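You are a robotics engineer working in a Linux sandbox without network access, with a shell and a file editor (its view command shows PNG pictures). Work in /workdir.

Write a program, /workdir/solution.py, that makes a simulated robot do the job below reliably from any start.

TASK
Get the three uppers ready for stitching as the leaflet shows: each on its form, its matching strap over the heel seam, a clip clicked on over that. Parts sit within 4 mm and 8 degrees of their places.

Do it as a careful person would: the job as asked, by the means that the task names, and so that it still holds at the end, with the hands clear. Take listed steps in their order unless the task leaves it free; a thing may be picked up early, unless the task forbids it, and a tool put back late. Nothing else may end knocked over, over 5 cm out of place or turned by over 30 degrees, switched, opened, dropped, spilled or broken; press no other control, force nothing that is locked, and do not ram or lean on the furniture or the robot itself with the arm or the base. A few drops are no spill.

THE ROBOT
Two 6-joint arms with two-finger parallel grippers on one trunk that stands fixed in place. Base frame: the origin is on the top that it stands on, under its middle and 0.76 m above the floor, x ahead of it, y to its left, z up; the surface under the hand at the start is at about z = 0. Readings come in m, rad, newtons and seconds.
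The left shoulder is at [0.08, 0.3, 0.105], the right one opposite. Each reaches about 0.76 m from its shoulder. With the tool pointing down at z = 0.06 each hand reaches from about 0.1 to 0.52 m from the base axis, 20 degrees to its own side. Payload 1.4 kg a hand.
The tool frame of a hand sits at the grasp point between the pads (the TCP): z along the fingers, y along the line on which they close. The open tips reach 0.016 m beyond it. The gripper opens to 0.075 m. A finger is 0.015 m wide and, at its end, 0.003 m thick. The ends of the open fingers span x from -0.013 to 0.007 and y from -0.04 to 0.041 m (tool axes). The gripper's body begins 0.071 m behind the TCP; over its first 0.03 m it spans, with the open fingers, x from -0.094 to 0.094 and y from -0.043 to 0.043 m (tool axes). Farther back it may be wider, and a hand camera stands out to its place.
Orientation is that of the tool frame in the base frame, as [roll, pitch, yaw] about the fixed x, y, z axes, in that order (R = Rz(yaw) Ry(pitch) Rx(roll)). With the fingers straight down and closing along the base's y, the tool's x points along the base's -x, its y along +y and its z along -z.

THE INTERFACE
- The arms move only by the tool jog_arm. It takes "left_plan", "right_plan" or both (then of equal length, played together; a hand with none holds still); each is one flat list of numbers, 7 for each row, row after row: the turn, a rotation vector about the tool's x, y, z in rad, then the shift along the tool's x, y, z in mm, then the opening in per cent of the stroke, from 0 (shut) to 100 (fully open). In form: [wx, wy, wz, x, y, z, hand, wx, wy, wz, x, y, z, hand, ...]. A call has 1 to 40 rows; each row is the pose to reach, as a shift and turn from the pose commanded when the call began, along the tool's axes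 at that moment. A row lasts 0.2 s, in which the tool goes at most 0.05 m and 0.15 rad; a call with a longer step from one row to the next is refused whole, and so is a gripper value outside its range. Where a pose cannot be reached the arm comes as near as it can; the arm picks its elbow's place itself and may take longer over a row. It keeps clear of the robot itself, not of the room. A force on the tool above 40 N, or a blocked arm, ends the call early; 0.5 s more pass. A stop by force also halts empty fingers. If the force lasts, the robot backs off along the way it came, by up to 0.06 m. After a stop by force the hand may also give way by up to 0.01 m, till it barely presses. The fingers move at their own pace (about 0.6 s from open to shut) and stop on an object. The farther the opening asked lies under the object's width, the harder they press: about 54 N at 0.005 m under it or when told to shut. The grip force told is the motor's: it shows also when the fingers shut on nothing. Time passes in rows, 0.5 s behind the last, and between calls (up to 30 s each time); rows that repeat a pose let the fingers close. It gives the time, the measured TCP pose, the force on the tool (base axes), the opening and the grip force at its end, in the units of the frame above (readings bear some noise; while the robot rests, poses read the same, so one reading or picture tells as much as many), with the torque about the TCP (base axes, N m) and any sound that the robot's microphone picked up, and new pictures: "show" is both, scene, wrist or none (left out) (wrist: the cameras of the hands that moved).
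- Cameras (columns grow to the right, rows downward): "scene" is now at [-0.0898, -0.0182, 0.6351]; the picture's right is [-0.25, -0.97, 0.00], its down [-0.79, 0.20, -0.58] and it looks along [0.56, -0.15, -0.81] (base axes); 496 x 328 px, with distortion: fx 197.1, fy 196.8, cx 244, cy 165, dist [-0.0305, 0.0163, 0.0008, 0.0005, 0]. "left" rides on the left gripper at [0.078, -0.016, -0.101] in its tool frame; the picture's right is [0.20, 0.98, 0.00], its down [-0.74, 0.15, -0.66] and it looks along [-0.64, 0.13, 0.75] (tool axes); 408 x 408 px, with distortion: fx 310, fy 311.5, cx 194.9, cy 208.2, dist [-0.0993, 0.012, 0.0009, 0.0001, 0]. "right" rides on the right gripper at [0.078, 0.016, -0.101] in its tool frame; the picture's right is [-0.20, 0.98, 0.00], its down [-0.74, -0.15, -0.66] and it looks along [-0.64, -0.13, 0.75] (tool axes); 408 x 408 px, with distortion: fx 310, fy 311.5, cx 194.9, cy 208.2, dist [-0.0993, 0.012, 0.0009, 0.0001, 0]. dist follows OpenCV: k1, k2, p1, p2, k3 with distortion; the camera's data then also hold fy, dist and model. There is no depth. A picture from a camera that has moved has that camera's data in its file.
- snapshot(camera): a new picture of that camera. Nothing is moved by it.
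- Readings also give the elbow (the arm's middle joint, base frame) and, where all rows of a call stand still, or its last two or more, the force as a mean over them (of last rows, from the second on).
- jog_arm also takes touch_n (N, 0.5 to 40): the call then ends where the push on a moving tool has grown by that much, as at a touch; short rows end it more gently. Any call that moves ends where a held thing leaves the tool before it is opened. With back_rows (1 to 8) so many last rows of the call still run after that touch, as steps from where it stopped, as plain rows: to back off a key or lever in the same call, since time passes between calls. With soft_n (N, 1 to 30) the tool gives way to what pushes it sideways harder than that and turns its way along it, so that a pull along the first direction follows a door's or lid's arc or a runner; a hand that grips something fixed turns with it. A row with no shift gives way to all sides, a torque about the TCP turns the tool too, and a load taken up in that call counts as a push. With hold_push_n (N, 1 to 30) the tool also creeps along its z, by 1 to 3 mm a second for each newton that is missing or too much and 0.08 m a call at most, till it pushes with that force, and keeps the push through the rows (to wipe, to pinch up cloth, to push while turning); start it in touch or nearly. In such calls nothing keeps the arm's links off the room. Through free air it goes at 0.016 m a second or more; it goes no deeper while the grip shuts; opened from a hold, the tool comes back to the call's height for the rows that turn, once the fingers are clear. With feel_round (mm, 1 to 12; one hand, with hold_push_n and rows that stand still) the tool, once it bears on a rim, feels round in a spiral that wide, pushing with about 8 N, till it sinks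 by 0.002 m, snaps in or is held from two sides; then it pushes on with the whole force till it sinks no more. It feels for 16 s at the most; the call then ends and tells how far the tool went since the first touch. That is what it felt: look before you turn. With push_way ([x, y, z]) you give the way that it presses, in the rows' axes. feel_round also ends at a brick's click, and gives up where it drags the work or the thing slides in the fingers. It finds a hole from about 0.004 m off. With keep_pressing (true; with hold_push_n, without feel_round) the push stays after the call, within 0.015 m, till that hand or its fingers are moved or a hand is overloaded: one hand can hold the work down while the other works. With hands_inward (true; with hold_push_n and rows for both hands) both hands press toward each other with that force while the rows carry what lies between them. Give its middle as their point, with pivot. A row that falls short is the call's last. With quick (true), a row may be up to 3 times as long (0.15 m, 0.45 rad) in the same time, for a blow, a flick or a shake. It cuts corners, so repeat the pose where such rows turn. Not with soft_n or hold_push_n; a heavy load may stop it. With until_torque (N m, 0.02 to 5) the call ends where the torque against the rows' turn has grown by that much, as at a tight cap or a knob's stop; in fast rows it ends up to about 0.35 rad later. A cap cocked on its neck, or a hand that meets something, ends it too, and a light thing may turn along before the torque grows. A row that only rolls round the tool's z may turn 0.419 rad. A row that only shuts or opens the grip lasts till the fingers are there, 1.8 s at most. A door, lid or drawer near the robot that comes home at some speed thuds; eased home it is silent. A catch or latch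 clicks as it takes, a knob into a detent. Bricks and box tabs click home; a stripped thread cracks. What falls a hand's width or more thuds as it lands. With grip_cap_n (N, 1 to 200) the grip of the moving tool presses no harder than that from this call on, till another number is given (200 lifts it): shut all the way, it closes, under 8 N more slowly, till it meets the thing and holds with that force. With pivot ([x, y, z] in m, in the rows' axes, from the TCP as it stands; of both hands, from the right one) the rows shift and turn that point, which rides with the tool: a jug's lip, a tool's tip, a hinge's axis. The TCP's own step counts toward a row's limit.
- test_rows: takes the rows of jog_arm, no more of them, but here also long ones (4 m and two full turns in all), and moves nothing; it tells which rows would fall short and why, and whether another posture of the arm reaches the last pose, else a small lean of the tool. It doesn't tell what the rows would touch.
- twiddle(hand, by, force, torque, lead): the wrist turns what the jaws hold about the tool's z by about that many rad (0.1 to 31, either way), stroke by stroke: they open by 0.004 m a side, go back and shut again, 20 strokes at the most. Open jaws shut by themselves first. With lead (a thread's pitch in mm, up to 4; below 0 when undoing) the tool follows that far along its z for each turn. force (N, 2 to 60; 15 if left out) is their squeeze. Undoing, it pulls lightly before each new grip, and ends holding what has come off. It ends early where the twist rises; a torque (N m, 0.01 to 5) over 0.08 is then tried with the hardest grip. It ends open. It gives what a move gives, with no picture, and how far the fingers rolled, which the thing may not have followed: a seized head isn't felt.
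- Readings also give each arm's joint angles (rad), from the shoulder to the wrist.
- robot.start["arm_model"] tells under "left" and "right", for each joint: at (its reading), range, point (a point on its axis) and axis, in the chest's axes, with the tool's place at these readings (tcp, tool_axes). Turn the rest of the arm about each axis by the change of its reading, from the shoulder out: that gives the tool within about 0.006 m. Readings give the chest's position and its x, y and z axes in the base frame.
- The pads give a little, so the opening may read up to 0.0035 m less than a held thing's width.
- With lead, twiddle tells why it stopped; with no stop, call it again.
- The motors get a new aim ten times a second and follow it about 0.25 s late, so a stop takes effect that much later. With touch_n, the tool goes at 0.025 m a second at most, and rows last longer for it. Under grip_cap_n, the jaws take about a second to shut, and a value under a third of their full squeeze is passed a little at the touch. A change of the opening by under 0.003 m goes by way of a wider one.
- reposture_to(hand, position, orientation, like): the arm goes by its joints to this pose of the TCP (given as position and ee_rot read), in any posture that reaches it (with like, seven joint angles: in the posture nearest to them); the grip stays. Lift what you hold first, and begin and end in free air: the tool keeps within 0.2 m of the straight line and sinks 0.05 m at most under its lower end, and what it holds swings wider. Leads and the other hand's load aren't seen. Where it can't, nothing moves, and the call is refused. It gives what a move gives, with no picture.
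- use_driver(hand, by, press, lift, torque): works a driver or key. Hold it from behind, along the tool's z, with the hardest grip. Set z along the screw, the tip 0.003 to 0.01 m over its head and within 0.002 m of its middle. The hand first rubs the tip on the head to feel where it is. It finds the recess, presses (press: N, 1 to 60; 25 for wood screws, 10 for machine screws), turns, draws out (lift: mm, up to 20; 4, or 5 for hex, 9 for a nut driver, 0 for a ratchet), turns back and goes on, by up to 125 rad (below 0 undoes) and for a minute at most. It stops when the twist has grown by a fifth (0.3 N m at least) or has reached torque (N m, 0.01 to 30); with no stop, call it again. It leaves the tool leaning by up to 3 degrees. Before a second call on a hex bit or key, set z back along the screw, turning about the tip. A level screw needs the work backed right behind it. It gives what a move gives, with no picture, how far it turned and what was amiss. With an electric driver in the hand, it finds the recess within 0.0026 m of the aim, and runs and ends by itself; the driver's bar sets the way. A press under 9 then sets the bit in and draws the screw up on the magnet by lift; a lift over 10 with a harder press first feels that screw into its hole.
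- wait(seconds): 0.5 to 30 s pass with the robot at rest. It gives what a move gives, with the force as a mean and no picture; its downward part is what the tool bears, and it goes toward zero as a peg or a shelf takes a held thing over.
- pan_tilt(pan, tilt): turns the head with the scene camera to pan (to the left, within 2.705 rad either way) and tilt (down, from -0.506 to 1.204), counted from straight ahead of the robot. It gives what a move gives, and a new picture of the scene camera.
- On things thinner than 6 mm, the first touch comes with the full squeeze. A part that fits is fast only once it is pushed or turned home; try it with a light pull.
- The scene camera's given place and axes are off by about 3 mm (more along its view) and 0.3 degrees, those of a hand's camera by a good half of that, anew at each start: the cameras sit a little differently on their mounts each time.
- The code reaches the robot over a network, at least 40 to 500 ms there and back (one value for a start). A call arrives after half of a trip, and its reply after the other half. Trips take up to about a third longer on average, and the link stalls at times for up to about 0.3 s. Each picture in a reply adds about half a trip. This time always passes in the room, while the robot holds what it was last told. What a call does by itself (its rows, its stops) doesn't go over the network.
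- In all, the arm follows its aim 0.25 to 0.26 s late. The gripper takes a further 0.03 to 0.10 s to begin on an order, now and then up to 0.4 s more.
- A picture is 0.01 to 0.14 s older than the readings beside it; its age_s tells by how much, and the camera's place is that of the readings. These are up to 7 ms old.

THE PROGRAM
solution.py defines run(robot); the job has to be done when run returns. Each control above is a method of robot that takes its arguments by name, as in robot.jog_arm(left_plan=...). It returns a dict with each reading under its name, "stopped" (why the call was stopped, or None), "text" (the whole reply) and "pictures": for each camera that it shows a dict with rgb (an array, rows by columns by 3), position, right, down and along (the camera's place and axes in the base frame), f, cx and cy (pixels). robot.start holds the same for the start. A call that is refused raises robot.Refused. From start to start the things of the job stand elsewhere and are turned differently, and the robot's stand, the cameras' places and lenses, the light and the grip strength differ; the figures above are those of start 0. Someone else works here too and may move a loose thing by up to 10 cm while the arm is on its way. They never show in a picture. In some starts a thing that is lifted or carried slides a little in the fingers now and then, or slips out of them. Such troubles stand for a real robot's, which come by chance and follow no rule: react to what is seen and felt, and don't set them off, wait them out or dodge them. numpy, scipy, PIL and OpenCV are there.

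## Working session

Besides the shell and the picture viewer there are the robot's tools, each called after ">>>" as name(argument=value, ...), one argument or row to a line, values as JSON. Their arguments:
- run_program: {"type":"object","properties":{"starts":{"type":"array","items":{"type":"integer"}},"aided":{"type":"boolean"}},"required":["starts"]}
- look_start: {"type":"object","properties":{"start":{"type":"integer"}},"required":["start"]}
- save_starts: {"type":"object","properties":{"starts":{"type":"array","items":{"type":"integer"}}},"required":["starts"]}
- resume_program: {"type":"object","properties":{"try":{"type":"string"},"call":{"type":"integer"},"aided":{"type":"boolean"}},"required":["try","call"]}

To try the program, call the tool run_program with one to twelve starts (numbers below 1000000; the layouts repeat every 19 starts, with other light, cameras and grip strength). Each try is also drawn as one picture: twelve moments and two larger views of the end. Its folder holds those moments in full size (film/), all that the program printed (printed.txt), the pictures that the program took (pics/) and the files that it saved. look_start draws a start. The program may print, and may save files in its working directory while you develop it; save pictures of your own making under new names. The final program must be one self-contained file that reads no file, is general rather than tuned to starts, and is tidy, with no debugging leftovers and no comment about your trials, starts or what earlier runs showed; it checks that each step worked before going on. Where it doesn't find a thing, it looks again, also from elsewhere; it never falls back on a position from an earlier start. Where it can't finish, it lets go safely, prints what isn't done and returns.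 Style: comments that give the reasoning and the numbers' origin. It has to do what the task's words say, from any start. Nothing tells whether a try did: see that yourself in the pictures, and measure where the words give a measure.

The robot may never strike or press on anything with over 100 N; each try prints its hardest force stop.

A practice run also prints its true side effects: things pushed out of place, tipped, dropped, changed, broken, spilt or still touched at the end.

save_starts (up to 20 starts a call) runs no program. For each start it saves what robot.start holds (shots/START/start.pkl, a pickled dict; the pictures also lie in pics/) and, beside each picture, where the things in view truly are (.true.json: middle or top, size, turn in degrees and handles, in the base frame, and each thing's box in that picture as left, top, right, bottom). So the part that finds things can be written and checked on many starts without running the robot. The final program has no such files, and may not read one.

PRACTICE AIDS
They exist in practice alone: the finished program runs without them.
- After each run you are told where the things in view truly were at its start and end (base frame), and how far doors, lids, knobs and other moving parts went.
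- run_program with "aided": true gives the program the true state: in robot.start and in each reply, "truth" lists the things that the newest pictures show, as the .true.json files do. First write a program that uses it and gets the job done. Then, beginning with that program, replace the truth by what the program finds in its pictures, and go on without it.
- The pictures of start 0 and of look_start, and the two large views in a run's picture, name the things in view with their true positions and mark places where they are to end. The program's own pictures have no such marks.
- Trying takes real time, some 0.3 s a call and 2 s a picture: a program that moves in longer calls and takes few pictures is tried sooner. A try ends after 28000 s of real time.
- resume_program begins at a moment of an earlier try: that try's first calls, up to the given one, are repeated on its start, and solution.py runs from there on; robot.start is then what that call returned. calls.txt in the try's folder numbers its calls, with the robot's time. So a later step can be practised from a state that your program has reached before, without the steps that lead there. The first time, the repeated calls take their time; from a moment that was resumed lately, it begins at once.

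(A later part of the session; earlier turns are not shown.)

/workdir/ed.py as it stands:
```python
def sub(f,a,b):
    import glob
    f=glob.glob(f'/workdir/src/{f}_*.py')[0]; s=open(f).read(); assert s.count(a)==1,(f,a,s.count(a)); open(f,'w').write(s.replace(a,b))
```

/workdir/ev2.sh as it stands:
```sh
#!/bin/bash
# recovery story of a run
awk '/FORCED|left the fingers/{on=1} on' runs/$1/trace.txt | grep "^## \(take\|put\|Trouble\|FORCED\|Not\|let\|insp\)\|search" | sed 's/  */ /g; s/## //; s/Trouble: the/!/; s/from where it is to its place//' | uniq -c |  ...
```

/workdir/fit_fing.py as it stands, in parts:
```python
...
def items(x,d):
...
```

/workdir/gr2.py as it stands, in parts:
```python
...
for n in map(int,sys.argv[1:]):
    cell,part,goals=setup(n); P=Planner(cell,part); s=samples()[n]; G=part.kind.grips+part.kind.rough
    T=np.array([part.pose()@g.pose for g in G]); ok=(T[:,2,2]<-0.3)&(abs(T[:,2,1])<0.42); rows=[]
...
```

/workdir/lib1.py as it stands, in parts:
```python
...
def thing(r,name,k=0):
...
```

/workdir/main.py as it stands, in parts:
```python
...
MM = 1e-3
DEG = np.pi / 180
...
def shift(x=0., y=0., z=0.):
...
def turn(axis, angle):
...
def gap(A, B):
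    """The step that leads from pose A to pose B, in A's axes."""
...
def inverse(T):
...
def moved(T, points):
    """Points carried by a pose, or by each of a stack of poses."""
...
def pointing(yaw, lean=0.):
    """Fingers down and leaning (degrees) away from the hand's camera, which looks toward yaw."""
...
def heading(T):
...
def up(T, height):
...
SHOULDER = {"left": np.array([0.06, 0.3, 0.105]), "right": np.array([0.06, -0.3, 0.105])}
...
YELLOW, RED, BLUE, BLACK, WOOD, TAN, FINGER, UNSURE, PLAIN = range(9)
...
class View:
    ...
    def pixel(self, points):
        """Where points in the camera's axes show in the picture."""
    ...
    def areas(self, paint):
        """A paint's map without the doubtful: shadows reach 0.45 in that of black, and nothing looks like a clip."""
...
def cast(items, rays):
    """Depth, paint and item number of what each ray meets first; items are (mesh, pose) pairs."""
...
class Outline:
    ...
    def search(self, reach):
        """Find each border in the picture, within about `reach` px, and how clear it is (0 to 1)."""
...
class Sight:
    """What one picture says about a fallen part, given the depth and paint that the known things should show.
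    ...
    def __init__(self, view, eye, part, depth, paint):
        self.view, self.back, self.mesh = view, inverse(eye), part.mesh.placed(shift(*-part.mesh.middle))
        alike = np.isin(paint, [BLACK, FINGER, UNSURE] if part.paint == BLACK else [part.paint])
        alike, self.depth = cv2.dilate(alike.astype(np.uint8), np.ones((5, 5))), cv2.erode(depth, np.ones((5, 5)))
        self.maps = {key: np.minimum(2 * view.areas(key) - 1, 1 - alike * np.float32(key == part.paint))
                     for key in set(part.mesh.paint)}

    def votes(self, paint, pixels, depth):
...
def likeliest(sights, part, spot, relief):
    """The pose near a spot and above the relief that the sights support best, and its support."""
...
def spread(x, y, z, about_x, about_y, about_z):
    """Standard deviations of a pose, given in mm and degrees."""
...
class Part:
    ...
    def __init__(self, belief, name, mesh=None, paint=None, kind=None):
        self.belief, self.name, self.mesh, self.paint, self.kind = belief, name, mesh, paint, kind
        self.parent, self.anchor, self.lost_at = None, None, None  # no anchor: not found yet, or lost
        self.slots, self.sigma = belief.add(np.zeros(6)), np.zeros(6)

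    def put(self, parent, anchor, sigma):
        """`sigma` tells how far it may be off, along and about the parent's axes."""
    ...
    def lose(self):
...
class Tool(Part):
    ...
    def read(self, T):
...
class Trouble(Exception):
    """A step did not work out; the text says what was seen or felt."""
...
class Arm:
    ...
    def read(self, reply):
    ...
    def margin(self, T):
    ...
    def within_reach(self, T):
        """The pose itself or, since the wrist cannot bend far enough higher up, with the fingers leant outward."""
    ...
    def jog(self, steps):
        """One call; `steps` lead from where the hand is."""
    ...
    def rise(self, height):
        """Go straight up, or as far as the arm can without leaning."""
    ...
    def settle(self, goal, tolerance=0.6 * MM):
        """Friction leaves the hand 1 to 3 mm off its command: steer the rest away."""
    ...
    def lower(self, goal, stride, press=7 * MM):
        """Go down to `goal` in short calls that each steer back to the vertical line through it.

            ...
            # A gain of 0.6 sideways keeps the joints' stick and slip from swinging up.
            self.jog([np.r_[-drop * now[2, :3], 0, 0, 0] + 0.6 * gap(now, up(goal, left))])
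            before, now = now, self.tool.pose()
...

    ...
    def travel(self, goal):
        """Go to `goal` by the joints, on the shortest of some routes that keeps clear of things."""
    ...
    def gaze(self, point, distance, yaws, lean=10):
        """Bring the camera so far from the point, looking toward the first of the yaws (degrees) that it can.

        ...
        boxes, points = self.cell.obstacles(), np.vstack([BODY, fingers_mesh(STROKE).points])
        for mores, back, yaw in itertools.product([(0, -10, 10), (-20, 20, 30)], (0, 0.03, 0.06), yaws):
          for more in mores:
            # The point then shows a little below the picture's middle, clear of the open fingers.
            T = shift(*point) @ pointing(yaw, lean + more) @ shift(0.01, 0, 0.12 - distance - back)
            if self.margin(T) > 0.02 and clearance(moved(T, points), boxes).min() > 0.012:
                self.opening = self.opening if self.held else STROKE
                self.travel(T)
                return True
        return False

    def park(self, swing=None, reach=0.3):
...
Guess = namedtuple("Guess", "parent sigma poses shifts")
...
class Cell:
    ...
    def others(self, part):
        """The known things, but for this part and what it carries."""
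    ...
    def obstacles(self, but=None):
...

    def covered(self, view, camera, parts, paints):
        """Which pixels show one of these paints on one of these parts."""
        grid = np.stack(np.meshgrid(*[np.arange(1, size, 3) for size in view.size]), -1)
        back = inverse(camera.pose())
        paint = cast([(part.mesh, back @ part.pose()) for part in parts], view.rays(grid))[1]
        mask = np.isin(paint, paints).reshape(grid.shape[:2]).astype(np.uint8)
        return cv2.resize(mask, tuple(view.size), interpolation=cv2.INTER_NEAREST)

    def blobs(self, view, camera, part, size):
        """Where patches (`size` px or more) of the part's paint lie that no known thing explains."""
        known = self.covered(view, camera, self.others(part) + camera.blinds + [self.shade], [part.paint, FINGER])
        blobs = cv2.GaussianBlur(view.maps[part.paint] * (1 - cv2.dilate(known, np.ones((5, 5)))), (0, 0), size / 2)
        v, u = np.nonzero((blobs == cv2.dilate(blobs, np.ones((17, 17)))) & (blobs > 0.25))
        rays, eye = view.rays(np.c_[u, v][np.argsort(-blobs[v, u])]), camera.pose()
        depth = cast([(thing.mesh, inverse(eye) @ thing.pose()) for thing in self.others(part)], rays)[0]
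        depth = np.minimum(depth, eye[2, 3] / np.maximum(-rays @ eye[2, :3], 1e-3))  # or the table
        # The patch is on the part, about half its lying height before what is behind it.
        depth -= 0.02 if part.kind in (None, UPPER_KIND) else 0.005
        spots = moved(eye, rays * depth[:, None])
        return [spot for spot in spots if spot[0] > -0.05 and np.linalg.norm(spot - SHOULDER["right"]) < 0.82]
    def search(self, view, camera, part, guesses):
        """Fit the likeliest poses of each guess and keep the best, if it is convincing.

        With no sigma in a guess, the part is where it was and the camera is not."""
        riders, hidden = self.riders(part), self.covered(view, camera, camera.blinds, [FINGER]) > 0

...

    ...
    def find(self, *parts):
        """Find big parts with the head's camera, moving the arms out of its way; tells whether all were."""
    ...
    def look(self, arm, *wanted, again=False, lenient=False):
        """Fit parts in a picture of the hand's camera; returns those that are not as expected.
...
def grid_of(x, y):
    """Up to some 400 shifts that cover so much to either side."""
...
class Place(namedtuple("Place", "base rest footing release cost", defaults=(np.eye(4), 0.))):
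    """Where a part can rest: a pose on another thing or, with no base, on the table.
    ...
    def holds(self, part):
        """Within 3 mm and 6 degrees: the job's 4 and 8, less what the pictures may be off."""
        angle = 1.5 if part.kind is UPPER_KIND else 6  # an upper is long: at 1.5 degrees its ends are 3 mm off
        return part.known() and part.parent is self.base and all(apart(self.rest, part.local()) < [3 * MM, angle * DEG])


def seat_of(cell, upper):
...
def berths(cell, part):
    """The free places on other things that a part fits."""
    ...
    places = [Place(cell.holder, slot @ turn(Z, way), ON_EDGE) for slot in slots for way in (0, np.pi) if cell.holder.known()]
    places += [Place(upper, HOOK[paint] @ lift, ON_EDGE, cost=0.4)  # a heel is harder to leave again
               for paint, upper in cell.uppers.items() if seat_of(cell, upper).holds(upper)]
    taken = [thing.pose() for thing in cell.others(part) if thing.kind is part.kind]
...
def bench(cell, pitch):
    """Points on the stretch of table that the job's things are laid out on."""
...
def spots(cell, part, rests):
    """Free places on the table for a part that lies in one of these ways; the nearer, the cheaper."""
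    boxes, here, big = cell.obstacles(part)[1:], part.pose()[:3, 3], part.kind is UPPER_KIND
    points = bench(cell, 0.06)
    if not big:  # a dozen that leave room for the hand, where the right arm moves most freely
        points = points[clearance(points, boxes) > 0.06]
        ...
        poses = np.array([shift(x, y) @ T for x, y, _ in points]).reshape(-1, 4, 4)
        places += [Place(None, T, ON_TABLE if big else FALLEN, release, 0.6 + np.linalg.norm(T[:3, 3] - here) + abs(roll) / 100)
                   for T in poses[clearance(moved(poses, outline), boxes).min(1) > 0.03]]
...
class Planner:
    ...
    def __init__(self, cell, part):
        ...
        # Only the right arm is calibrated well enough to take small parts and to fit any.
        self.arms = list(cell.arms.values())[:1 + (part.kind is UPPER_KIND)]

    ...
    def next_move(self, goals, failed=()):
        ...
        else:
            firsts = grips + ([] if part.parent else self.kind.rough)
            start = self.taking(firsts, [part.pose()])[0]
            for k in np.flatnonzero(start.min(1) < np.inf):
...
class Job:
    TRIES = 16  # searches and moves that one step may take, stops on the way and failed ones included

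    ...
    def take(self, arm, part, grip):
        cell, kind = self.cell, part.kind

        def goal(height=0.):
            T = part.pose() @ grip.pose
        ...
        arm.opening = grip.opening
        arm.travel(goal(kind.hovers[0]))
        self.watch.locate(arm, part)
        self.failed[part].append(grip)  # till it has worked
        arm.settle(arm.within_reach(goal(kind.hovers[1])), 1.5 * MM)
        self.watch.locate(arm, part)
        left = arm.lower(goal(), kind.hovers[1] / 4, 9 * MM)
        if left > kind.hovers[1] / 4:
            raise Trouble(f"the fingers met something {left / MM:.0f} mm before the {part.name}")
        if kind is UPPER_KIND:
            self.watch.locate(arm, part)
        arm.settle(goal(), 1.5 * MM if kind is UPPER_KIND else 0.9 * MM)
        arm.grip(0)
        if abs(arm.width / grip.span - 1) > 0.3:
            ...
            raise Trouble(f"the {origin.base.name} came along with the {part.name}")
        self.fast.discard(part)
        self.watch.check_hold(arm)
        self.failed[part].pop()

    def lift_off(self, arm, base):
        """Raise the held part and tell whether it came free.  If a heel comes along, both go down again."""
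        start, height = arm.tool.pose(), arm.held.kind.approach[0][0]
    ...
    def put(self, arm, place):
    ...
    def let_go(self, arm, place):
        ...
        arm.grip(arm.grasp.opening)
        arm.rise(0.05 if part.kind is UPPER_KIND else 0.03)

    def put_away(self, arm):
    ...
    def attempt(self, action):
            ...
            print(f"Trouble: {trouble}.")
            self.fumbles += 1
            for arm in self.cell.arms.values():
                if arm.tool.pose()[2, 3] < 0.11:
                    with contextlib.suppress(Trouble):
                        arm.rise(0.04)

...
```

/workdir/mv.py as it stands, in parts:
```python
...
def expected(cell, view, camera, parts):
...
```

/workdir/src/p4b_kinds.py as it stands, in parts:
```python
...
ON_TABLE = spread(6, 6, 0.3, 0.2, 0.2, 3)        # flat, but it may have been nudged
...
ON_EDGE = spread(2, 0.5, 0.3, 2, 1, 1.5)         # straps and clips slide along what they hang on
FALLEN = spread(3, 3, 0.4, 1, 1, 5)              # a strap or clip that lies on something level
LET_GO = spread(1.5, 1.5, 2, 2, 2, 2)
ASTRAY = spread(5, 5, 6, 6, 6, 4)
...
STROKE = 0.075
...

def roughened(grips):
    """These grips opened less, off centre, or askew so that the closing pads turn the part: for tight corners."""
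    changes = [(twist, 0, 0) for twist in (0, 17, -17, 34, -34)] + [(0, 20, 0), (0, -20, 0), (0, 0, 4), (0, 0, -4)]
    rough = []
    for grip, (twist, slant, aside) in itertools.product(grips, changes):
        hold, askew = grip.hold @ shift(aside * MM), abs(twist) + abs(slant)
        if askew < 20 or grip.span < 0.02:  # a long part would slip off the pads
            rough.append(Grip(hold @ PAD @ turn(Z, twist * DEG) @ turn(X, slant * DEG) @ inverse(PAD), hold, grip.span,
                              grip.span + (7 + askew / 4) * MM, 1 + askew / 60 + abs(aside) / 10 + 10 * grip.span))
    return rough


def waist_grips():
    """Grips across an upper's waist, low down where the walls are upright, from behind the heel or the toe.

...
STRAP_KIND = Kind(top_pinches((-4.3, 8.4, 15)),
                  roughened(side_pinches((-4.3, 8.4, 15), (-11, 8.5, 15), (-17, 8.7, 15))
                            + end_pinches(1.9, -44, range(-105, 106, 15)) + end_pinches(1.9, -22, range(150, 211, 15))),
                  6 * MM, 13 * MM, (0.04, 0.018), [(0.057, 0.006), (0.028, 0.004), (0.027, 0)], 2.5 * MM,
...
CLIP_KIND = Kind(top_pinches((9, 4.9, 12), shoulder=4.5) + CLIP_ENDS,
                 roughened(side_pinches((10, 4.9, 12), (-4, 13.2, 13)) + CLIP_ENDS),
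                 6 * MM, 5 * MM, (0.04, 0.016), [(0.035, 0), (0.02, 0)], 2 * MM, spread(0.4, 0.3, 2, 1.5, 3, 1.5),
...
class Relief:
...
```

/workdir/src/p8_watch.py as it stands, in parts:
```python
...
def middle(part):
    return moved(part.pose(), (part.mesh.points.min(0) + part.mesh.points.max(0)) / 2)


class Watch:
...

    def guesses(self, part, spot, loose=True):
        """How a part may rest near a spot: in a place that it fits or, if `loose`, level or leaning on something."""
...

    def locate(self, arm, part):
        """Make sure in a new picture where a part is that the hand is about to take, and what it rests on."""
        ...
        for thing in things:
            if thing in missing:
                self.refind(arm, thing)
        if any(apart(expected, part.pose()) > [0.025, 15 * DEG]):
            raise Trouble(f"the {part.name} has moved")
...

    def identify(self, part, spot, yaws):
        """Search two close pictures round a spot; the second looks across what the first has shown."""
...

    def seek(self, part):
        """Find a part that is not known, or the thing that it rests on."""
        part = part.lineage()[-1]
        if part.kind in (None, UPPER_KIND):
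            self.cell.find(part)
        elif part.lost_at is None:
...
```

```bash
cd /workdir; cat > e1.py <<'EOF'
from ed import sub
s=open('src/p4b_kinds.py').read()
a=s.index('def roughened'); b=s.index('def waist_grips')
s=s[:a]+'''def roughened(grips):
    """These grips opened less, off centre or askew, for tight corners: the closing pads shove and turn the part."""
    rough = []
    for grip, twist, slant, (x, y) in itertools.product(
            grips, (0, 17, -17, 34, -34), (0, 12, -12, 23, -23), [(0, 0), (4, 0), (-4, 0), (0, 3), (0, -3)]):
        askew, hold = np.hypot(twist, slant), grip.hold @ shift(x * MM)
        if askew < 30 or grip.span < 0.02:  # a long part would slip off the pads
            pose = hold @ PAD @ turn(Z, twist * DEG) @ turn(X, slant * DEG) @ shift(y=y * MM) @ inverse(PAD)
            rough.append(Grip(pose, hold, grip.span, grip.span + (7 + askew / 5) * MM,
                              1 + askew / 60 + abs(x) / 10 + abs(y) / 5 + 10 * grip.span))
    return rough


'''+s[b:]
open('src/p4b_kinds.py','w').write(s)
sub('p4b','''                  roughened(side_pinches((-4.3, 8.4, 15), (-11, 8.5, 15), (-17, 8.7, 15))
                            + end_pinches(1.9, -44, range(-105, 106, 15)) + end_pinches(1.9, -22, range(150, 211, 15))),''',
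'''                  side_pinches((-4.3, 8.4, 15), (-11, 8.5, 15), (-17, 8.7, 15))
                  + end_pinches(1.9, -44, range(-105, 106, 15)) + end_pinches(1.9, -22, range(150, 211, 15)),''')
sub('p4b','roughened(side_pinches((10, 4.9, 12), (-4, 13.2, 13)) + CLIP_ENDS),','side_pinches((10, 4.9, 12), (-4, 13.2, 13)) + CLIP_ENDS,')
sub('p7','''            firsts = grips + ([] if part.parent else self.kind.rough)
''','''            downward = [grip for grip in self.kind.rough if not part.parent and (part.pose() @ grip.pose)[2, 2] < -0.6]
            firsts = grips + roughened(downward)
''')
sub('p7','''    places += [Place(upper, HOOK[paint] @ lift, ON_EDGE, cost=0.4)  # a heel is harder to leave again
               for paint, upper in cell.uppers.items() if seat_of(cell, upper).holds(upper)]''',
'''    # A heel is harder to leave again, the more so with the long leg inside.
    places += [Place(upper, HOOK[paint] @ lift @ turn(Z, way), ON_EDGE, cost=0.4 + way / 5) for way in (0, np.pi)
               for paint, upper in cell.uppers.items() if seat_of(cell, upper).holds(upper)]''')
sub('p4b','FALLEN = spread(3, 3, 0.4, 1, 1, 5)              # a strap or clip that lies on something level','FALLEN = spread(1.5, 1.5, 1, 4, 4, 4)            # a strap or clip that lies anyhow')
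sub('p6','''    def covered(self, view, camera, parts, paints):
        """Which pixels show one of these paints on one of these parts."""
        grid = np.stack(np.meshgrid(*[np.arange(1, size, 3) for size in view.size]), -1)
        back = inverse(camera.pose())
        paint = cast([(part.mesh, back @ part.pose()) for part in parts], view.rays(grid))[1]
        mask = np.isin(paint, paints).reshape(grid.shape[:2]).astype(np.uint8)
        return cv2.resize(mask, tuple(view.size), interpolation=cv2.INTER_NEAREST)

    def blobs(self, view, camera, part, size):
        """Where patches (`size` px or more) of the part's paint lie that no known thing explains."""
        known = self.covered(view, camera, self.others(part) + camera.blinds + [self.shade], [part.paint, FINGER])
        blobs = cv2.GaussianBlur(view.maps[part.paint] * (1 - cv2.dilate(known, np.ones((5, 5)))), (0, 0), size / 2)
        v, u = np.nonzero((blobs == cv2.dilate(blobs, np.ones((17, 17)))) & (blobs > 0.25))
        rays, eye = view.rays(np.c_[u, v][np.argsort(-blobs[v, u])]), camera.pose()
        depth = cast([(thing.mesh, inverse(eye) @ thing.pose()) for thing in self.others(part)], rays)[0]
        depth = np.minimum(depth, eye[2, 3] / np.maximum(-rays @ eye[2, :3], 1e-3))  # or the table
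        # The patch is on the part, about half its lying height before what is behind it.
        depth -= 0.02 if part.kind in (None, UPPER_KIND) else 0.005
''','''    def expected(self, view, camera, parts):
        """The depth and the paint that these parts should show in each pixel."""
        grid = np.stack(np.meshgrid(*[np.arange(1, size, 3) for size in view.size]), -1)
        back = inverse(camera.pose())
        return [cv2.resize(np.float32(image).reshape(grid.shape[:2]), tuple(view.size), interpolation=cv2.INTER_NEAREST)
                for image in cast([(part.mesh, back @ part.pose()) for part in parts], view.rays(grid))[:2]]

    def sight(self, view, camera, part):
        known = dict.fromkeys(self.others(part) + camera.blinds + [self.shade])
        return Sight(view, camera.pose(), part, *self.expected(view, camera, list(known)))

    def blobs(self, view, camera, part, size):
        """Where patches (`size` px or more) of the part's paint lie that no known thing explains."""
        sight = self.sight(view, camera, part)
        likeness = view.maps[part.paint] if part.big else view.areas(part.paint)
        blobs = cv2.GaussianBlur(likeness * (1 - sight.explained), (0, 0), size / 2)
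        v, u = np.nonzero((blobs == cv2.dilate(blobs, np.ones((17, 17)))) & (blobs > 0.25))
        rays, eye = view.rays(np.c_[u, v][np.argsort(-blobs[v, u])]), camera.pose()
        depth = cast([(thing.mesh, inverse(eye) @ thing.pose()) for thing in self.others(part)], rays)[0]
        depth = np.minimum(depth, eye[2, 3] / np.maximum(-rays @ eye[2, :3], 1e-3))  # or the table
        depth -= 0.02 if part.big else 0.005  # the patch is about half the part's height before what is behind it
''')
sub('p6',"self.covered(view, camera, camera.blinds, [FINGER]) > 0","self.expected(view, camera, camera.blinds)[1] == FINGER")
sub('p3','''        alike, self.depth = cv2.dilate(alike.astype(np.uint8), np.ones((5, 5))), cv2.erode(depth, np.ones((5, 5)))
        self.maps = {key: np.minimum(2 * view.areas(key) - 1, 1 - alike * np.float32(key == part.paint))
                     for key in set(part.mesh.paint)}
''','''        self.explained, self.depth = cv2.dilate(np.float32(alike), np.ones((5, 5))), cv2.erode(depth, np.ones((5, 5)))
        self.maps = {TAN: 2 * view.areas(TAN) - 1, part.paint: np.minimum(2 * view.areas(part.paint) - 1, 1 - self.explained)}
''')
sub('p3','[BLACK, FINGER, UNSURE] if part.paint == BLACK else [part.paint])','[part.paint, FINGER, UNSURE] if part.paint in (BLACK, WOOD) else [part.paint])')
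sub('p4','''        self.parent, self.anchor, self.lost_at = None, None, None''','''        self.big = kind in (None, UPPER_KIND)
        self.parent, self.anchor, self.lost_at = None, None, None''')
sub('p7','''    if part.kind in (None, UPPER_KIND):
        return [seat_of''','''    if part.big:
        return [seat_of''')
sub('p7','''    boxes, here, big = cell.obstacles(part)[1:], part.pose()[:3, 3], part.kind is UPPER_KIND
    points = bench(cell, 0.06)
    if not big:''','''    boxes, here, points = cell.obstacles(part)[1:], part.pose()[:3, 3], bench(cell, 0.06)
    if not part.big:''')
sub('p7','ON_TABLE if big else FALLEN, release','ON_TABLE if part.big else FALLEN, release')
sub('p7','[:1 + (part.kind is UPPER_KIND)]','[:1 + part.big]')
sub('p7','1.5 if part.kind is UPPER_KIND else 6','1.5 if part.big else 6')
s=open('src/p8_watch.py').read()
a=s.index('    def guesses'); b=s.index('    def locate')
s=s[:a]+'''    def guesses(self, part, spot):
        """How a part may rest near a spot: in a place that it fits or, if it is big, level or leaning on something."""
        guesses = [Guess(place.base, place.footing, [place.rest], np.zeros((1, 3)) if part.big else ALONG)
                   for place in berths(self.cell, part) if np.linalg.norm(place.pose()[:3, 3] - spot) < 0.05]
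        if not part.big:  # one picture is not enough to tell a fallen strap or clip from the things round it
            return guesses
        relief = Relief(self.cell.others(part))
        height, shifts = float(spot[2] + relief.sunk(spot[None], relief.exact)), grid_of(0.06, 0.06)

        def poses(height, tilts):
            return [resting(part, shift(*spot) @ turn(Z, yaw * DEG) @ turn(Y, tilt * DEG) @ shift(*-part.mesh.middle), height)
                    for yaw in np.arange(0, 360, 7.5) for tilt in tilts]

        guesses += [Guess(None, ON_TABLE, poses(level, [0]), shifts) for level in {0., height}]
        return guesses + ([Guess(None, ASTRAY, poses(height, [-15, 15]), shifts)] if part.kind else [])

    def refind(self, arm, part):
        """Search the last picture round where a part was."""
        if not self.cell.search(self.cell.view, arm.camera, part, self.guesses(part, middle(part))):
            part.lose()
            raise Trouble(f"the {part.name} is not where it was")

'''+s[b:]
a=s.index('    def identify'); b=s.index('    def seek')
s=s[:a]+'''    def identify(self, part, spot):
        """Search two close pictures round a spot for a big part; the second looks across what the first has shown."""
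        cell, arm, yaws = self.cell, self.right, bearings(spot, 0)
        for _ in range(2):
            part.parent = part.anchor = None
            if not arm.gaze(spot, 0.25, yaws):
                return False
            cell.look(arm)
            if not cell.search(cell.view, arm.camera, part, self.guesses(part, spot)):
                return False
            spot, yaws = middle(part), heading(part.pose()) / DEG + np.array([20, -20, 160, -160, 50, -50, 130, -130])
        return True

    def pinpoint(self, part, spot):
        """Work out how a fallen strap or clip lies near a spot, from a picture from above and three from the sides."""
        cell, arm, sights = self.cell, self.right, []
        for aside, lean in [(90, -20), (100, 5), (0, 5), (-100, 5)]:
            if arm.gaze(spot, 0.21, bearings(spot, aside), lean):
                cell.look(arm)
                if not sights:
                    near = [blob for blob in cell.blobs(cell.view, arm.camera, part, 6) if np.linalg.norm(blob - spot) < 0.05]
                    if not near:
                        return False
                    spot = near[0]
                sights.append(cell.sight(cell.view, arm.camera, part))
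        relief = Relief(cell.others(part))
        T, support = likeliest(sights, part, spot, relief) if len(sights) > 1 else (None, 0)
        if support < 70:  # mm²; a part in the open gets 200 to 500, one against its own colour about 110
            return False
        part.put(None, up(T, max(relief.sunk(moved(T, part.mesh.points), relief.narrowed), 0)), FALLEN)
        for place in berths(cell, part):  # it may have fallen back onto an edge
            off = gap(place.pose(), T)
            if all(abs(off) < spread(24, 6, 5, 25, 25, 35)):
                part.put(place.base, place.rest @ shift(off[X]), place.footing)
        return True

    def sweep(self, part):
        """Go over the table with the right hand's camera, outward from where the part was; each time from another side."""
        cell, arm, tried = self.cell, self.right, []
        aside, lean = [(90, -15), (0, 5), (-90, 5)][self.sweeps[part] % 3]
        origin = (cell.board.pose() if part.lost_at is None else part.lost_at)[:3, 3] * [1, 1, 0]
        for point in [origin] + sorted(bench(cell, 0.14), key=lambda point: np.linalg.norm(point - origin)):
            if arm.gaze(point, 0.29, bearings(point, aside), lean):
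                cell.look(arm)
                blobs = cell.blobs(cell.view, arm.camera, part, 24 if part.big else 6)
                for spot in [spot for spot in blobs if all(np.linalg.norm(spot - other) > 0.025 for other in tried)][:2]:
                    tried.append(spot)
                    if (self.identify if part.big else self.pinpoint)(part, spot):
                        return
        self.sweeps[part] += 1
        raise Trouble(f"the {part.name} is nowhere to be seen")

'''+s[b:]
open('src/p8_watch.py','w').write(s)
sub('p8','''    return moved(part.pose(), (part.mesh.points.min(0) + part.mesh.points.max(0)) / 2)
''','''    return moved(part.pose(), part.mesh.middle)


def bearings(point, aside):
    """Yaws (degrees) for a look at a point: about so far aside from the right arm's line to it."""
    x, y, _ = point - SHOULDER["right"]
    return np.arctan2(y, x) / DEG + aside + np.array([0, -20, 20, -45, 45, -90, 90, 180])
''')
sub('p8','''        if part.kind in (None, UPPER_KIND):
            self.cell.find(part)''','''        if part.big:
            self.cell.find(part)''')
sub('p8','''            if thing in missing:
                self.refind(arm, thing)
        if any''','''            if thing in missing and thing.sigma is not FALLEN:  # that may lie out of sight; the grip will tell
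                self.refind(arm, thing)
        if any''')
sub('p5','''        for mores, back, yaw in itertools.product([(0, -10, 10), (-20, 20, 30)], (0, 0.03, 0.06), yaws):
          for more in mores:
            # The point then shows a little below the picture's middle, clear of the open fingers.
            T = shift(*point) @ pointing(yaw, lean + more) @ shift(0.01, 0, 0.12 - distance - back)
            if self.margin(T) > 0.02 and clearance(moved(T, points), boxes).min() > 0.012:
                self.opening = self.opening if self.held else STROKE
                self.travel(T)
                return True
        return False
''','''        for mores in [(0, -10, 10), (-20, 20, 30)]:
            for back, yaw, more in itertools.product((0, 0.03, 0.06), yaws, mores):
                # The point then shows a little below the picture's middle, clear of the open fingers.
                T = shift(*point) @ pointing(yaw, lean + more) @ shift(0.01, 0, 0.12 - distance - back)
                if self.margin(T) > 0.02 and clearance(moved(T, points), boxes).min() > 0.012:
                    self.opening = self.opening if self.held else STROKE
                    self.travel(T)
                    return True
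        return False
''')
# take
sub('p9','''        cell, kind = self.cell, part.kind

        def goal(height=0.):''','''        cell, kind, fallen = self.cell, part.kind, part.sigma is FALLEN
        first, second = (0.07, 0.03) if fallen else kind.hovers  # it may lie between things that are 55 mm high

        def goal(height=0.):''')
sub('p9','''        arm.travel(goal(kind.hovers[0]))
        self.watch.locate(arm, part)
        self.failed[part].append(grip)  # till it has worked
        arm.settle(arm.within_reach(goal(kind.hovers[1])), 1.5 * MM)
        self.watch.locate(arm, part)
        left = arm.lower(goal(), kind.hovers[1] / 4, 9 * MM)
        if left > kind.hovers[1] / 4:
            raise Trouble(f"the fingers met something {left / MM:.0f} mm before the {part.name}")
        if kind is UPPER_KIND:
            self.watch.locate(arm, part)
        arm.settle(goal(), 1.5 * MM if kind is UPPER_KIND else 0.9 * MM)
''','''        arm.travel(goal(first))
        self.watch.locate(arm, part)
        self.failed[part].append(grip)  # till it has worked
        for height in (first, second)[not fallen:]:
            arm.settle(arm.within_reach(goal(height)), 1.5 * MM)
        self.watch.locate(arm, part)
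        stride = 3.5 * MM if fallen else second / 4
        left = arm.lower(goal(), stride, 9 * MM)
        if left > stride:
            raise Trouble(f"the fingers met something {left / MM:.0f} mm before the {part.name}")
        if part.big:
            self.watch.locate(arm, part)
        if not fallen:  # there the fingertips may stand on the table
            arm.settle(goal(), 1.5 * MM if part.big else 0.9 * MM)
''')
sub('p9','''        self.fast.discard(part)
        self.watch.check_hold(arm)
        self.failed[part].pop()
''','''        self.fast.discard(part)
        if fallen:
            arm.rise(0.075 - kind.approach[0][0])
        self.watch.check_hold(arm)
        self.failed[part].pop()
''')
sub('p9','''        arm.rise(0.05 if part.kind is UPPER_KIND else 0.03)
''','''        if place.footing is FALLEN:  # it topples as it is let go, so it must be looked for
            part.lose()
        arm.rise(0.05 if part.big else 0.03)
''')
sub('p9','''            self.fumbles += 1
''','''            self.fumbles += 1
            for part in self.cell.things:
                if part.sigma is FALLEN:  # the fingers may have shoved it
                    part.lose()
''')
sub('p9','TRIES = 16','TRIES = 24')
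sub('p5','''            self.jog([np.r_[-drop * now[2, :3], 0, 0, 0] + 0.6 * gap(now, up(goal, left))])''',
'''            aside = np.clip(0.6 * gap(now, up(goal, left)), -spread(9, 9, 9, 4, 4, 4), spread(9, 9, 9, 4, 4, 4))
            self.jog([np.r_[-drop * now[2, :3], 0, 0, 0] + aside])''')
s=open('gr2.py').read().replace("G=part.kind.grips+part.kind.rough","G=part.kind.grips+roughened([g for g in part.kind.rough if (part.pose()@g.pose)[2,2]<-.6])"); open('gr2.py','w').write(s)
EOF
python3 e1.py; python3 build.py;  time OMP_NUM_THREADS=1 timeout 570 python3 gr.py 0 2 6 10 11 22 23 25 33 53 62 65 67 68 1 5 7 12 13
```

```text
unused ['poses', 'shifts']
0s rV-105r0s0low^4>tab 6.0 | 2s rE-30r0^6>tab 8.0 | 6s rW90r-34s-0^2>tab 7.5 | 10c rV-90r17s-0low^1>tab 9.2 | 11s rV90r0s0^0>tab 7.0 | 22c rE15^3>tab 9.4 13s | 23s rE-0r17^0>tab 6.7 | 25c rE-30r-17^0>tab 6.2 16s | 33s rE-15r17^4>tab 6.2 | 53s NONE [ 221. -285.   34.] 14s | 62c rE-90^0>tab 4.6 18s | 65s rE-0^0>tab 6.5 13s | 67c rE150^4>tab 5.5 16s | 68c rV105r17s0low^1>tab 9.0 14s | 1s rV-90r0s0low^0>tab 6.1 | 5s rV95^2>tab 5.8 | 7s rW60r-17s12^6>hold 4.3 | 12s rV105r0s0low^1>tab 6.0 | 13s rE180^0>tab 6.2
real	1m59.692s
user	3m43.520s
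sys	0m4.892s
```

```bash
cd /workdir; python3 build.py dbg.py drop.py
```

```text
unused ['poses', 'shifts']
```

>>> run_program(
  starts=[19,20,21,23],
)

```text
start 19: the program ran to its end; ended at 990 s after 576 calls; force stops 0; side effects: none; picture: runs/021_start19/film.png
truly, at the start (base frame, m): red moulded upper middle [0.389, -0.581, 0.027], turned -158.0 degrees; red folded strap middle [0.25, -0.627, 0.043], turned -94.0 degrees; black moulded upper middle [0.319, 0.006, 0.028], turned -88.0 degrees; black folded strap middle [0.257, -0.534, 0.043], turned -94.0 degrees; blue moulded upper middle [0.364, 0.168, 0.029], turned -85.0 degrees; blue folded strap middle [0.253, -0.581, 0.043], turned -94.0 degrees; binding clip middle [0.207, -0.53, 0.04], turned -94.0 degrees; binding clip middle [0.204, -0.577, 0.04], turned -94.0 degrees; binding clip middle [0.2, -0.624, 0.04], turned -94.0 degrees; gel heel pad middle [0.375, 0.47, 0.018], turned -90.0 degrees; leaflet middle [0.598, -0.216, 0.135], turned -88.0 degrees; forefoot cushion middle [0.313, 0.47, 0.017], turned -90.0 degrees; white bow middle [0.45, 0.475, 0.005], turned -82.0 degrees; parts rest middle [0.3, 0.512, 0.008], turned -90.0 degrees; right insole middle [0.295, 0.55, 0.017], turned -90.0 degrees; strap holder middle [0.228, -0.579, 0.032], turned -94.0 degrees
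truly, at the end (base frame, m): red moulded upper middle [0.341, -0.114, 0.039], turned -90.0 degrees; black moulded upper middle [0.343, -0.229, 0.04], turned -90.0 degrees; blue moulded upper middle [0.348, -0.345, 0.041], turned -90.0 degrees; binding clip middle [0.227, -0.115, 0.068], turned 90.0 degrees; binding clip middle [0.226, -0.23, 0.07], turned 91.0 degrees; binding clip middle [0.227, -0.344, 0.072], turned -91.0 degrees; strap holder middle [0.228, -0.578, 0.032], turned -94.0 degrees; gel heel pad middle [0.375, 0.47, 0.018], turned -90.0 degrees; parts rest middle [0.3, 0.512, 0.008], turned -90.0 degrees; white bow middle [0.45, 0.475, 0.005], turned -82.0 degrees
black strap has left the fingers. | clip has left the fingers. | clip has left the fingers. | All three uppers are ready for stitching.

start 20: the program ran to its end; ended at 2071 s after 873 calls; force stops 0; side effects: none; picture: runs/021_start20/film.png
truly, at the start (base frame, m): red moulded upper middle [0.467, -0.684, 0.027], turned 173.0 degrees; red folded strap middle [0.303, -0.699, 0.043], turned -55.0 degrees; black moulded upper middle [0.351, -0.07, 0.028], turned -89.0 degrees; black folded strap middle [0.249, -0.622, 0.043], turned -55.0 degrees; blue moulded upper middle [0.195, 0.117, 0.029], turned 61.0 degrees; blue folded strap middle [0.276, -0.66, 0.043], turned -55.0 degrees; binding clip middle [0.208, -0.651, 0.04], turned -55.0 degrees; binding clip middle [0.235, -0.689, 0.04], turned -55.0 degrees; binding clip middle [0.262, -0.728, 0.04], turned -55.0 degrees; gel heel pad middle [0.375, 0.37, 0.018], turned -90.0 degrees; white bow middle [0.45, 0.375, 0.005], turned -82.0 degrees; forefoot cushion middle [0.313, 0.37, 0.017],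 turned -90.0 degrees; parts rest middle [0.3, 0.412, 0.008], turned -90.0 degrees; leaflet middle [0.593, -0.297, 0.135], turned -89.0 degrees; steel shank middle [0.24, 0.37, 0.017], turned -90.0 degrees; right insole middle [0.295, 0.45, 0.017], turned -90.0 degrees
truly, at the end (base frame, m): red moulded upper middle [0.34, -0.216, 0.039], turned -90.0 degrees; red folded strap middle [0.225, -0.217, 0.046], turned -89.0 degrees; black moulded upper middle [0.344, -0.331, 0.04], turned -90.0 degrees; black folded strap middle [0.226, -0.329, 0.047], turned -90.0 degrees; blue moulded upper middle [0.347, -0.446, 0.041], turned -90.0 degrees; blue folded strap middle [0.226, -0.444, 0.049], turned -91.0 degrees; binding clip middle [0.234, -0.69, 0.04], turned -54.0 degrees; binding clip middle [0.261, -0.728, 0.04], turned -54.0 degrees; right insole middle [0.295, 0.45, 0.017], turned -90.0 degrees; parts rest middle [0.3, 0.412, 0.008], turned -90.0 degrees; forefoot cushion middle [0.313, 0.37, 0.017], turned -90.0 degrees; gel heel pad middle [0.375, 0.37, 0.018], turned -90.0 degrees; strap holder middle [0.254, -0.675, 0.032], turned -54.0 degrees; white bow middle [0.45, 0.375, 0.005], turned -82.0 degrees; low heel middle [0.458, 0.547, 0.007], turned -86.0 degrees; leaflet middle [0.593, -0.297, 0.135], turned -89.0 degrees
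Trouble: no grip gets the clip from where it is to its place. | Trouble: no grip gets the clip from where it is to its place. | Trouble: no grip gets the clip from where it is to its place. | Trouble: no grip gets the clip from where it is to its place. | Not done GIVEN UP a clip on the black upper | Not done: a clip on the blue upper; the last look at all three.

start 21: the program ran to its end; ended at 1232 s after 517 calls; force stops 0; side effects: none; picture: runs/021_start21/film.png
truly, at the start (base frame, m): red moulded upper middle [0.405, -0.665, 0.027], turned -177.0 degrees; red folded strap middle [0.306, -0.705, 0.043], turned -61.0 degrees; black moulded upper middle [0.313, -0.087, 0.028], turned -87.0 degrees; black folded strap middle [0.261, -0.622, 0.043], turned -61.0 degrees; blue moulded upper middle [0.298, 0.133, 0.029], turned -148.0 degrees; blue folded strap middle [0.284, -0.663, 0.043], turned -61.0 degrees; binding clip middle [0.217, -0.646, 0.04], turned -61.0 degrees; binding clip middle [0.24, -0.687, 0.04], turned -61.0 degrees; binding clip middle [0.262, -0.729, 0.04], turned -61.0 degrees; gel heel pad middle [0.375, 0.37, 0.018], turned -90.0 degrees; white bow middle [0.45, 0.375, 0.005], turned -82.0 degrees; forefoot cushion middle [0.313, 0.37, 0.017], turned -90.0 degrees; parts rest middle [0.3, 0.412, 0.008], turned -90.0 degrees; leaflet middle [0.594, -0.36, 0.135], turned -88.0 degrees; steel shank middle [0.24, 0.37, 0.017], turned -90.0 degrees; right insole middle [0.295, 0.45, 0.017], turned -90.0 degrees
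truly, at the end (base frame, m): red moulded upper middle [0.34, -0.216, 0.039], turned -90.0 degrees; red folded strap middle [0.138, -0.2, 0.005], turned -103.0 degrees; black moulded upper middle [0.343, -0.33, 0.04], turned -90.0 degrees; black folded strap middle [0.226, -0.328, 0.047], turned -90.0 degrees; blue moulded upper middle [0.348, -0.444, 0.041], turned -90.0 degrees; blue folded strap middle [0.227, -0.445, 0.049], turned -90.0 degrees; binding clip middle [0.217, -0.646, 0.04], turned -61.0 degrees; binding clip middle [0.24, -0.687, 0.04], turned -61.0 degrees; binding clip middle [0.262, -0.729, 0.04], turned -61.0 degrees; right insole middle [0.295, 0.45, 0.017], turned -90.0 degrees; parts rest middle [0.3, 0.412, 0.008], turned -90.0 degrees; right cup sole middle [0.3, 0.547, 0.007], turned -88.0 degrees; forefoot cushion middle [0.313, 0.37, 0.017], turned -90.0 degrees; steel shank middle [0.24, 0.37, 0.017], turned -90.0 degrees; gel heel pad middle [0.375, 0.37, 0.018], turned -90.0 degrees; strap holder middle [0.262, -0.675, 0.032], turned -61.0 degrees
ValueError: matmul: Input operand 0 does not have enough dimensions (has 0, gufunc core with signature (n?,k),(k,m?)->(n?,m?) requires 1)
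fingers met something 10 mm before the red strap. | fingers met something 8 mm before the red strap. | fingers met something 25 mm before the red strap. | Not done GIVEN UP the red strap over its seam | blue strap has left the fingers. | Not done: a clip on the red upper; a clip on the black upper; a clip o

start 23: the program ran to its end; ended at 1450 s after 527 calls; force stops 0; side effects: none; picture: runs/021_start23/film.png
truly, at the start (base frame, m): red moulded upper middle [0.402, -0.553, 0.027], turned -159.0 degrees; black moulded upper middle [0.339, 0.019, 0.028], turned -88.0 degrees; blue moulded upper middle [0.308, 0.166, 0.029], turned -81.0 degrees; binding clip middle [0.115, -0.529, 0.04], turned -52.0 degrees; binding clip middle [0.144, -0.566, 0.04], turned -52.0 degrees; binding clip middle [0.173, -0.603, 0.04], turned -52.0 degrees; gel heel pad middle [0.375, 0.47, 0.018], turned -90.0 degrees; leaflet middle [0.604, -0.246, 0.135], turned -90.0 degrees; white bow middle [0.45, 0.475, 0.005], turned -82.0 degrees; parts rest middle [0.3, 0.512, 0.008], turned -90.0 degrees; right insole middle [0.295, 0.55, 0.017], turned -90.0 degrees; strap holder middle [0.164, -0.55, 0.032], turned -52.0 degrees; right cup sole middle [0.3, 0.647, 0.007], turned -88.0 degrees
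truly, at the end (base frame, m): red moulded upper middle [0.341, -0.114, 0.039], turned -90.0 degrees; red folded strap middle [0.227, -0.114, 0.046], turned -92.0 degrees; black moulded upper middle [0.343, -0.23, 0.04], turned -90.0 degrees; black folded strap middle [0.226, -0.228, 0.047], turned -89.0 degrees; blue moulded upper middle [0.347, -0.344, 0.041], turned -90.0 degrees; blue folded strap middle [0.226, -0.344, 0.049], turned -90.0 degrees; binding clip middle [0.27, -0.1, 0.033], turned -86.0 degrees; binding clip middle [0.144, -0.566, 0.04], turned -52.0 degrees; binding clip middle [0.173, -0.603, 0.04], turned -52.0 degrees; gel heel pad middle [0.375, 0.47, 0.018], turned -90.0 degrees; parts rest middle [0.3, 0.512, 0.008], turned -90.0 degrees; strap holder middle [0.164, -0.55, 0.032], turned -52.0 degrees; white bow middle [0.45, 0.475, 0.005], turned -82.0 degrees
Trouble: no grip gets the clip from where it is to its place. | Trouble: no grip gets the clip from where it is to its place. | Trouble: no grip gets the clip from where it is to its place. | Trouble: no grip gets the clip from where it is to its place. | Not done GIVEN UP a clip on the black upper | Not done: a clip on the blue upper; the last look at all three.
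```

```bash
cd /workdir; for s in 19 20 21 23; do echo == $s; ./ev2.sh 021_start$s 130 | grep -v "^let\|^insp" | head -${1:-26}; done; tail -22 runs/021_start21/trace.txt | head -12 | cut -c1-150
```

```text
== 19
FORCED drop black strap row 17
! black strap has left the fingers.
take black strap right V70 from None [ 182.4 -177.7 15.8 43.6 -108.4 -106.7]
put black strap on holder [ 255.7 -530.8 63.7 -0.1 -0.3 85.8] tilt 0
take black strap right B15 from holder [ 255.8 -530.8 63.9 -0.2 -0.3 85.9]
put black strap on black upper [ 226.2 -224. 68.4 -0.1 0.1 -90.2] tilt 0
take blue strap right A10 from holder [ 252.2 -576.7 63.7 0.1 0.1 -94.2]
put blue strap on blue upper [ 227.4 -339.5 70.3 -0.2 -0. -90. ] tilt 0
take clip right A10 from holder [ 204.4 -526.3 39.6 0.8 -1.6 -92.5]
put clip on red upper [ 227.4 -108.9 68.6 0.1 0.1 90.1] tilt 0
FORCED drop clip row 22
! clip has left the fingers.
take clip right W-15r0s0 from None [ 291.6 -209.8 43.1 -3.7 22.5 170.8]
put clip on red upper [ 227.4 -109.1 68.6 -0.1 0. -89.9] tilt 0
take clip right A10 from holder [ 200.9 -573.6 39.4 0.1 -1.5 -93.2]
put clip on black upper [ 226.5 -224.1 70.3 0. 0.1 89.9] tilt 0
take clip right A10 from holder [ 197.2 -620.8 39.2 0.1 -1.2 -93.5]
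put clip on blue upper [ 227.3 -339. 71.9 -0.1 0. -90.2] tilt 0
FORCED drop clip row 12
! clip has left the fingers.
take clip right A90r-17s0low from None [ 249.4 -460.4 6.6 73. 69.4 -70.6]
put clip on holder [ 204. -525.7 39.8 0.3 -0. -93.9] tilt 48
take clip right A10 from holder [ 205.1 -526.4 39.8 0.1 0. -94.1]
put clip on blue upper [ 227.1 -339.2 71.9 -0.1 0. -90.3] tilt 0
== 20
FORCED drop red strap row 13
! red strap has left the fingers.
take red strap right A-75r0s0low from None [ 355.2 -368.6 20.4 -24.2 -84.1 -38.3]
put red strap on None [ 115.2 -567.3 7.5 -23.5 -87.8 -23.5] tilt 0
take red strap right B50 from None [ 114.8 -569. 9.1 -14.4 -85.3 -31.7]
put red strap on holder [ 305.1 -696.2 63.7 0.1 -0.1 125.7] tilt -25
take red strap right B15 from holder [ 304.6 -697.5 63.7 0.1 -0.2 125.7]
put red strap on red upper [ 224.9 -211.7 67.1 -0. 0.2 -89.5] tilt 0
take black strap right A15 from holder [ 250.2 -618.7 63.9 1.1 -0. -54.6]
put black strap on black upper [ 226. -326.9 68.4 -0. 0.2 -90.1] tilt 0
FORCED drop black strap row 3
! black strap has left the fingers.
take black strap right V-95 from None [ 314. -523.8 4.7 -83.7 50.6 -40.6]
put black strap on None [ 115.3 -567.2 4.3 -83.6 -48.3 45.8] tilt 0
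take black strap right W55 from None [ 116.3 -568.3 4.3 -83.6 -48.3 45.8]
put black strap on blue upper [ 227.5 -442.5 69.7 -0. 0.2 -90.2] tilt 0
take black strap right A15 from blue upper [ 227.3 -443.3 69.8 -0. 0.2 -89.8]
put black strap on black upper [ 225.9 -327.3 68.4 -0. 0.2 -90. ] tilt 0
take blue strap right A15 from holder [ 279.1 -658.2 63.6 0.1 0.3 -54.3]
put blue strap on blue upper [ 227.1 -442.3 70.1 -0.1 0.3 -90.2] tilt 0
FORCED drop blue strap row 10
! blue strap has left the fingers.
take blue strap right V-30r0s12 from None [ 222.1 -439.8 56.6 -1.4 1.8 -100. ]
 search116 c574 blue strap True 2s 12/19 9/24 14/22 6/33 17/21 right hand [ 219.4 -442.9 128.9 9.4 13.4 -84.2] sig 2.0
      3 Trouble: no grip gets the blue strap .
put blue strap on None [ 115. -507.5 43.7 13.6 11.4 -114. ] tilt 0
== 21
! blue upper has left the fingers.
 search25 c73 blue upper False 4s 17/28 16/27
 search26 c75 blue upper False 3s 10/21 15/22 10/21 10/20 14/19
 search27 c78 blue upper False 3s 17/29 15/28
 search28 c81 blue upper False 2s
 search32 c85 blue upper False 19s 7/108 6/94 29/181 32/180 42/214 55/190
 search37 c91 blue upper False 21s 18/91 23/99 32/122 17/156 48/152 37/115
 search39 c93 blue upper True 20s 45/181 56/198 37/183 35/133 11/154 59/202 269/276 68/218 269/276 267/274 None [ 374.5 -170.6 19.
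 search42 c95 blue upper True 17s 55/188 58/188 116/257 115/259 315/334 315/336 None [ 376.9 -173.6 19. -12.6 -15.3 -127.3] sig 6.
take blue upper right h8 from None [ 376.9 -173.6 19. -12.6 -15.3 -127.3]
put blue upper on board [ 346. -450.2 11.9 0.1 0.1 -90.7] tilt 0
take red upper right h8 from None [ 411.4 -677. -0. -0. -0. -177.3]
put red upper on board [ 343.2 -220. 12.3 0.1 0.1 -90.5] tilt 0
! red upper has left the fingers.
 search54 c151 red upper True 5s 23/25 23/25 None [ 359.4 -224.1 0. 0. -0. -90. ] sig 0.3
take red upper right h8 from None [ 359.4 -224.1 0. 0. -0. -90. ]
 search57 c153 red upper True 17s 237/260 110/259 131/259 42/265 138/278 229/245 10/297 board [ 343. -219.7 12.3 0. 0.1 -89.9] sig
put red upper on board [ 343.1 -219.9 12.2 0. 0.1 -90.5] tilt 0
 search65 c179 holder True 6s 139/140 139/140 121/172 139/140 120/172 None [ 260.7 -679.4 -0.1 -0. 0.1 -61.8] sig 0.3
 search66 c179 red strap True 0s 43/43 holder [ 305.4 -709.7 63.4 0.4 0. -61.9] sig 0.3
 search67 c179 black strap True 0s 52/52 46/46 holder [ 260.5 -625.7 63.6 0.1 -0.2 -61.8] sig 0.3
 search68 c179 blue strap True 0s 48/48 holder [ 282.8 -667.6 63.5 0.3 0. -61.7] sig 0.3
take red strap right A10 from holder [ 305.4 -709.7 63.4 0.4 0. -61.9]
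put red strap on red upper [ 228. -217.3 66.8 0. 0.1 -90.5] tilt 0
FORCED drop red strap row 27
! red strap has left the fingers.
== 23
FORCED drop red strap row 5
! red strap has left the fingers.
take red strap right W95 from None [ 278.9 -437.4 5.4 -85.8 35.4 -28. ]
put red strap on None [ 357. -531.1 4.3 -30.4 -113.6 107.8] tilt 0
take red strap right W60 from None [ 356.2 -532.3 4.9 -37.6 -116.2 109.5]
put red strap on red upper [ 229.6 -115.7 66.8 -0.1 0.1 -90.2] tilt 0
take black strap right A10 from holder [ 157.3 -500.8 63.6 1.3 -0. -52. ]
put black strap on black upper [ 229.3 -231. 68.4 -0.1 0.1 -90.3] tilt 0
take blue strap right A15 from holder [ 188. -538.7 63.5 0.3 0.2 -51.8]
put blue strap on blue upper [ 229.2 -346.2 70. -0.1 0.1 -90.2] tilt 0
take clip right A10 from holder [ 118.4 -532.7 39.7 0.6 -1. -49.9]
put clip on red upper [ 230.4 -115.2 68.7 0.1 0.1 89.8] tilt 0
FORCED drop clip row 26
! clip has left the fingers.
      5 Trouble: no grip gets the clip .
Not done GIVEN UP a clip on the red upper
      6 Trouble: no grip gets the clip .
Not done GIVEN UP a clip on the black upper
Not done: a clip on the blue upper; the last look at all three.
  File "solution.py", line 1835, in attempt
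    action()
  File "solution.py", line 1787, in advance
    goals = self.goals(part, upper)
  File "solution.py", line 1775, in goals
    seat = hook @ shift(*gap(hook, self.cell.straps[upper.paint].local())[:2] / 2) @ CLIP_SEAT
  File "solution.py", line 617, in local
    return self.anchor @ step((self.belief.x if x is None else x)[self.slots])
ValueError: matmul: Input operand 0 does not have enough dimensions (has 0, gufunc core with signature (n?,k),(k,m?)->(n?,m?) requires 1)

END board [ 345.2 -333.2   -0.1] -90.6 None
END holder [ 259.4 -680.3   -0.2] -61.8 None
```

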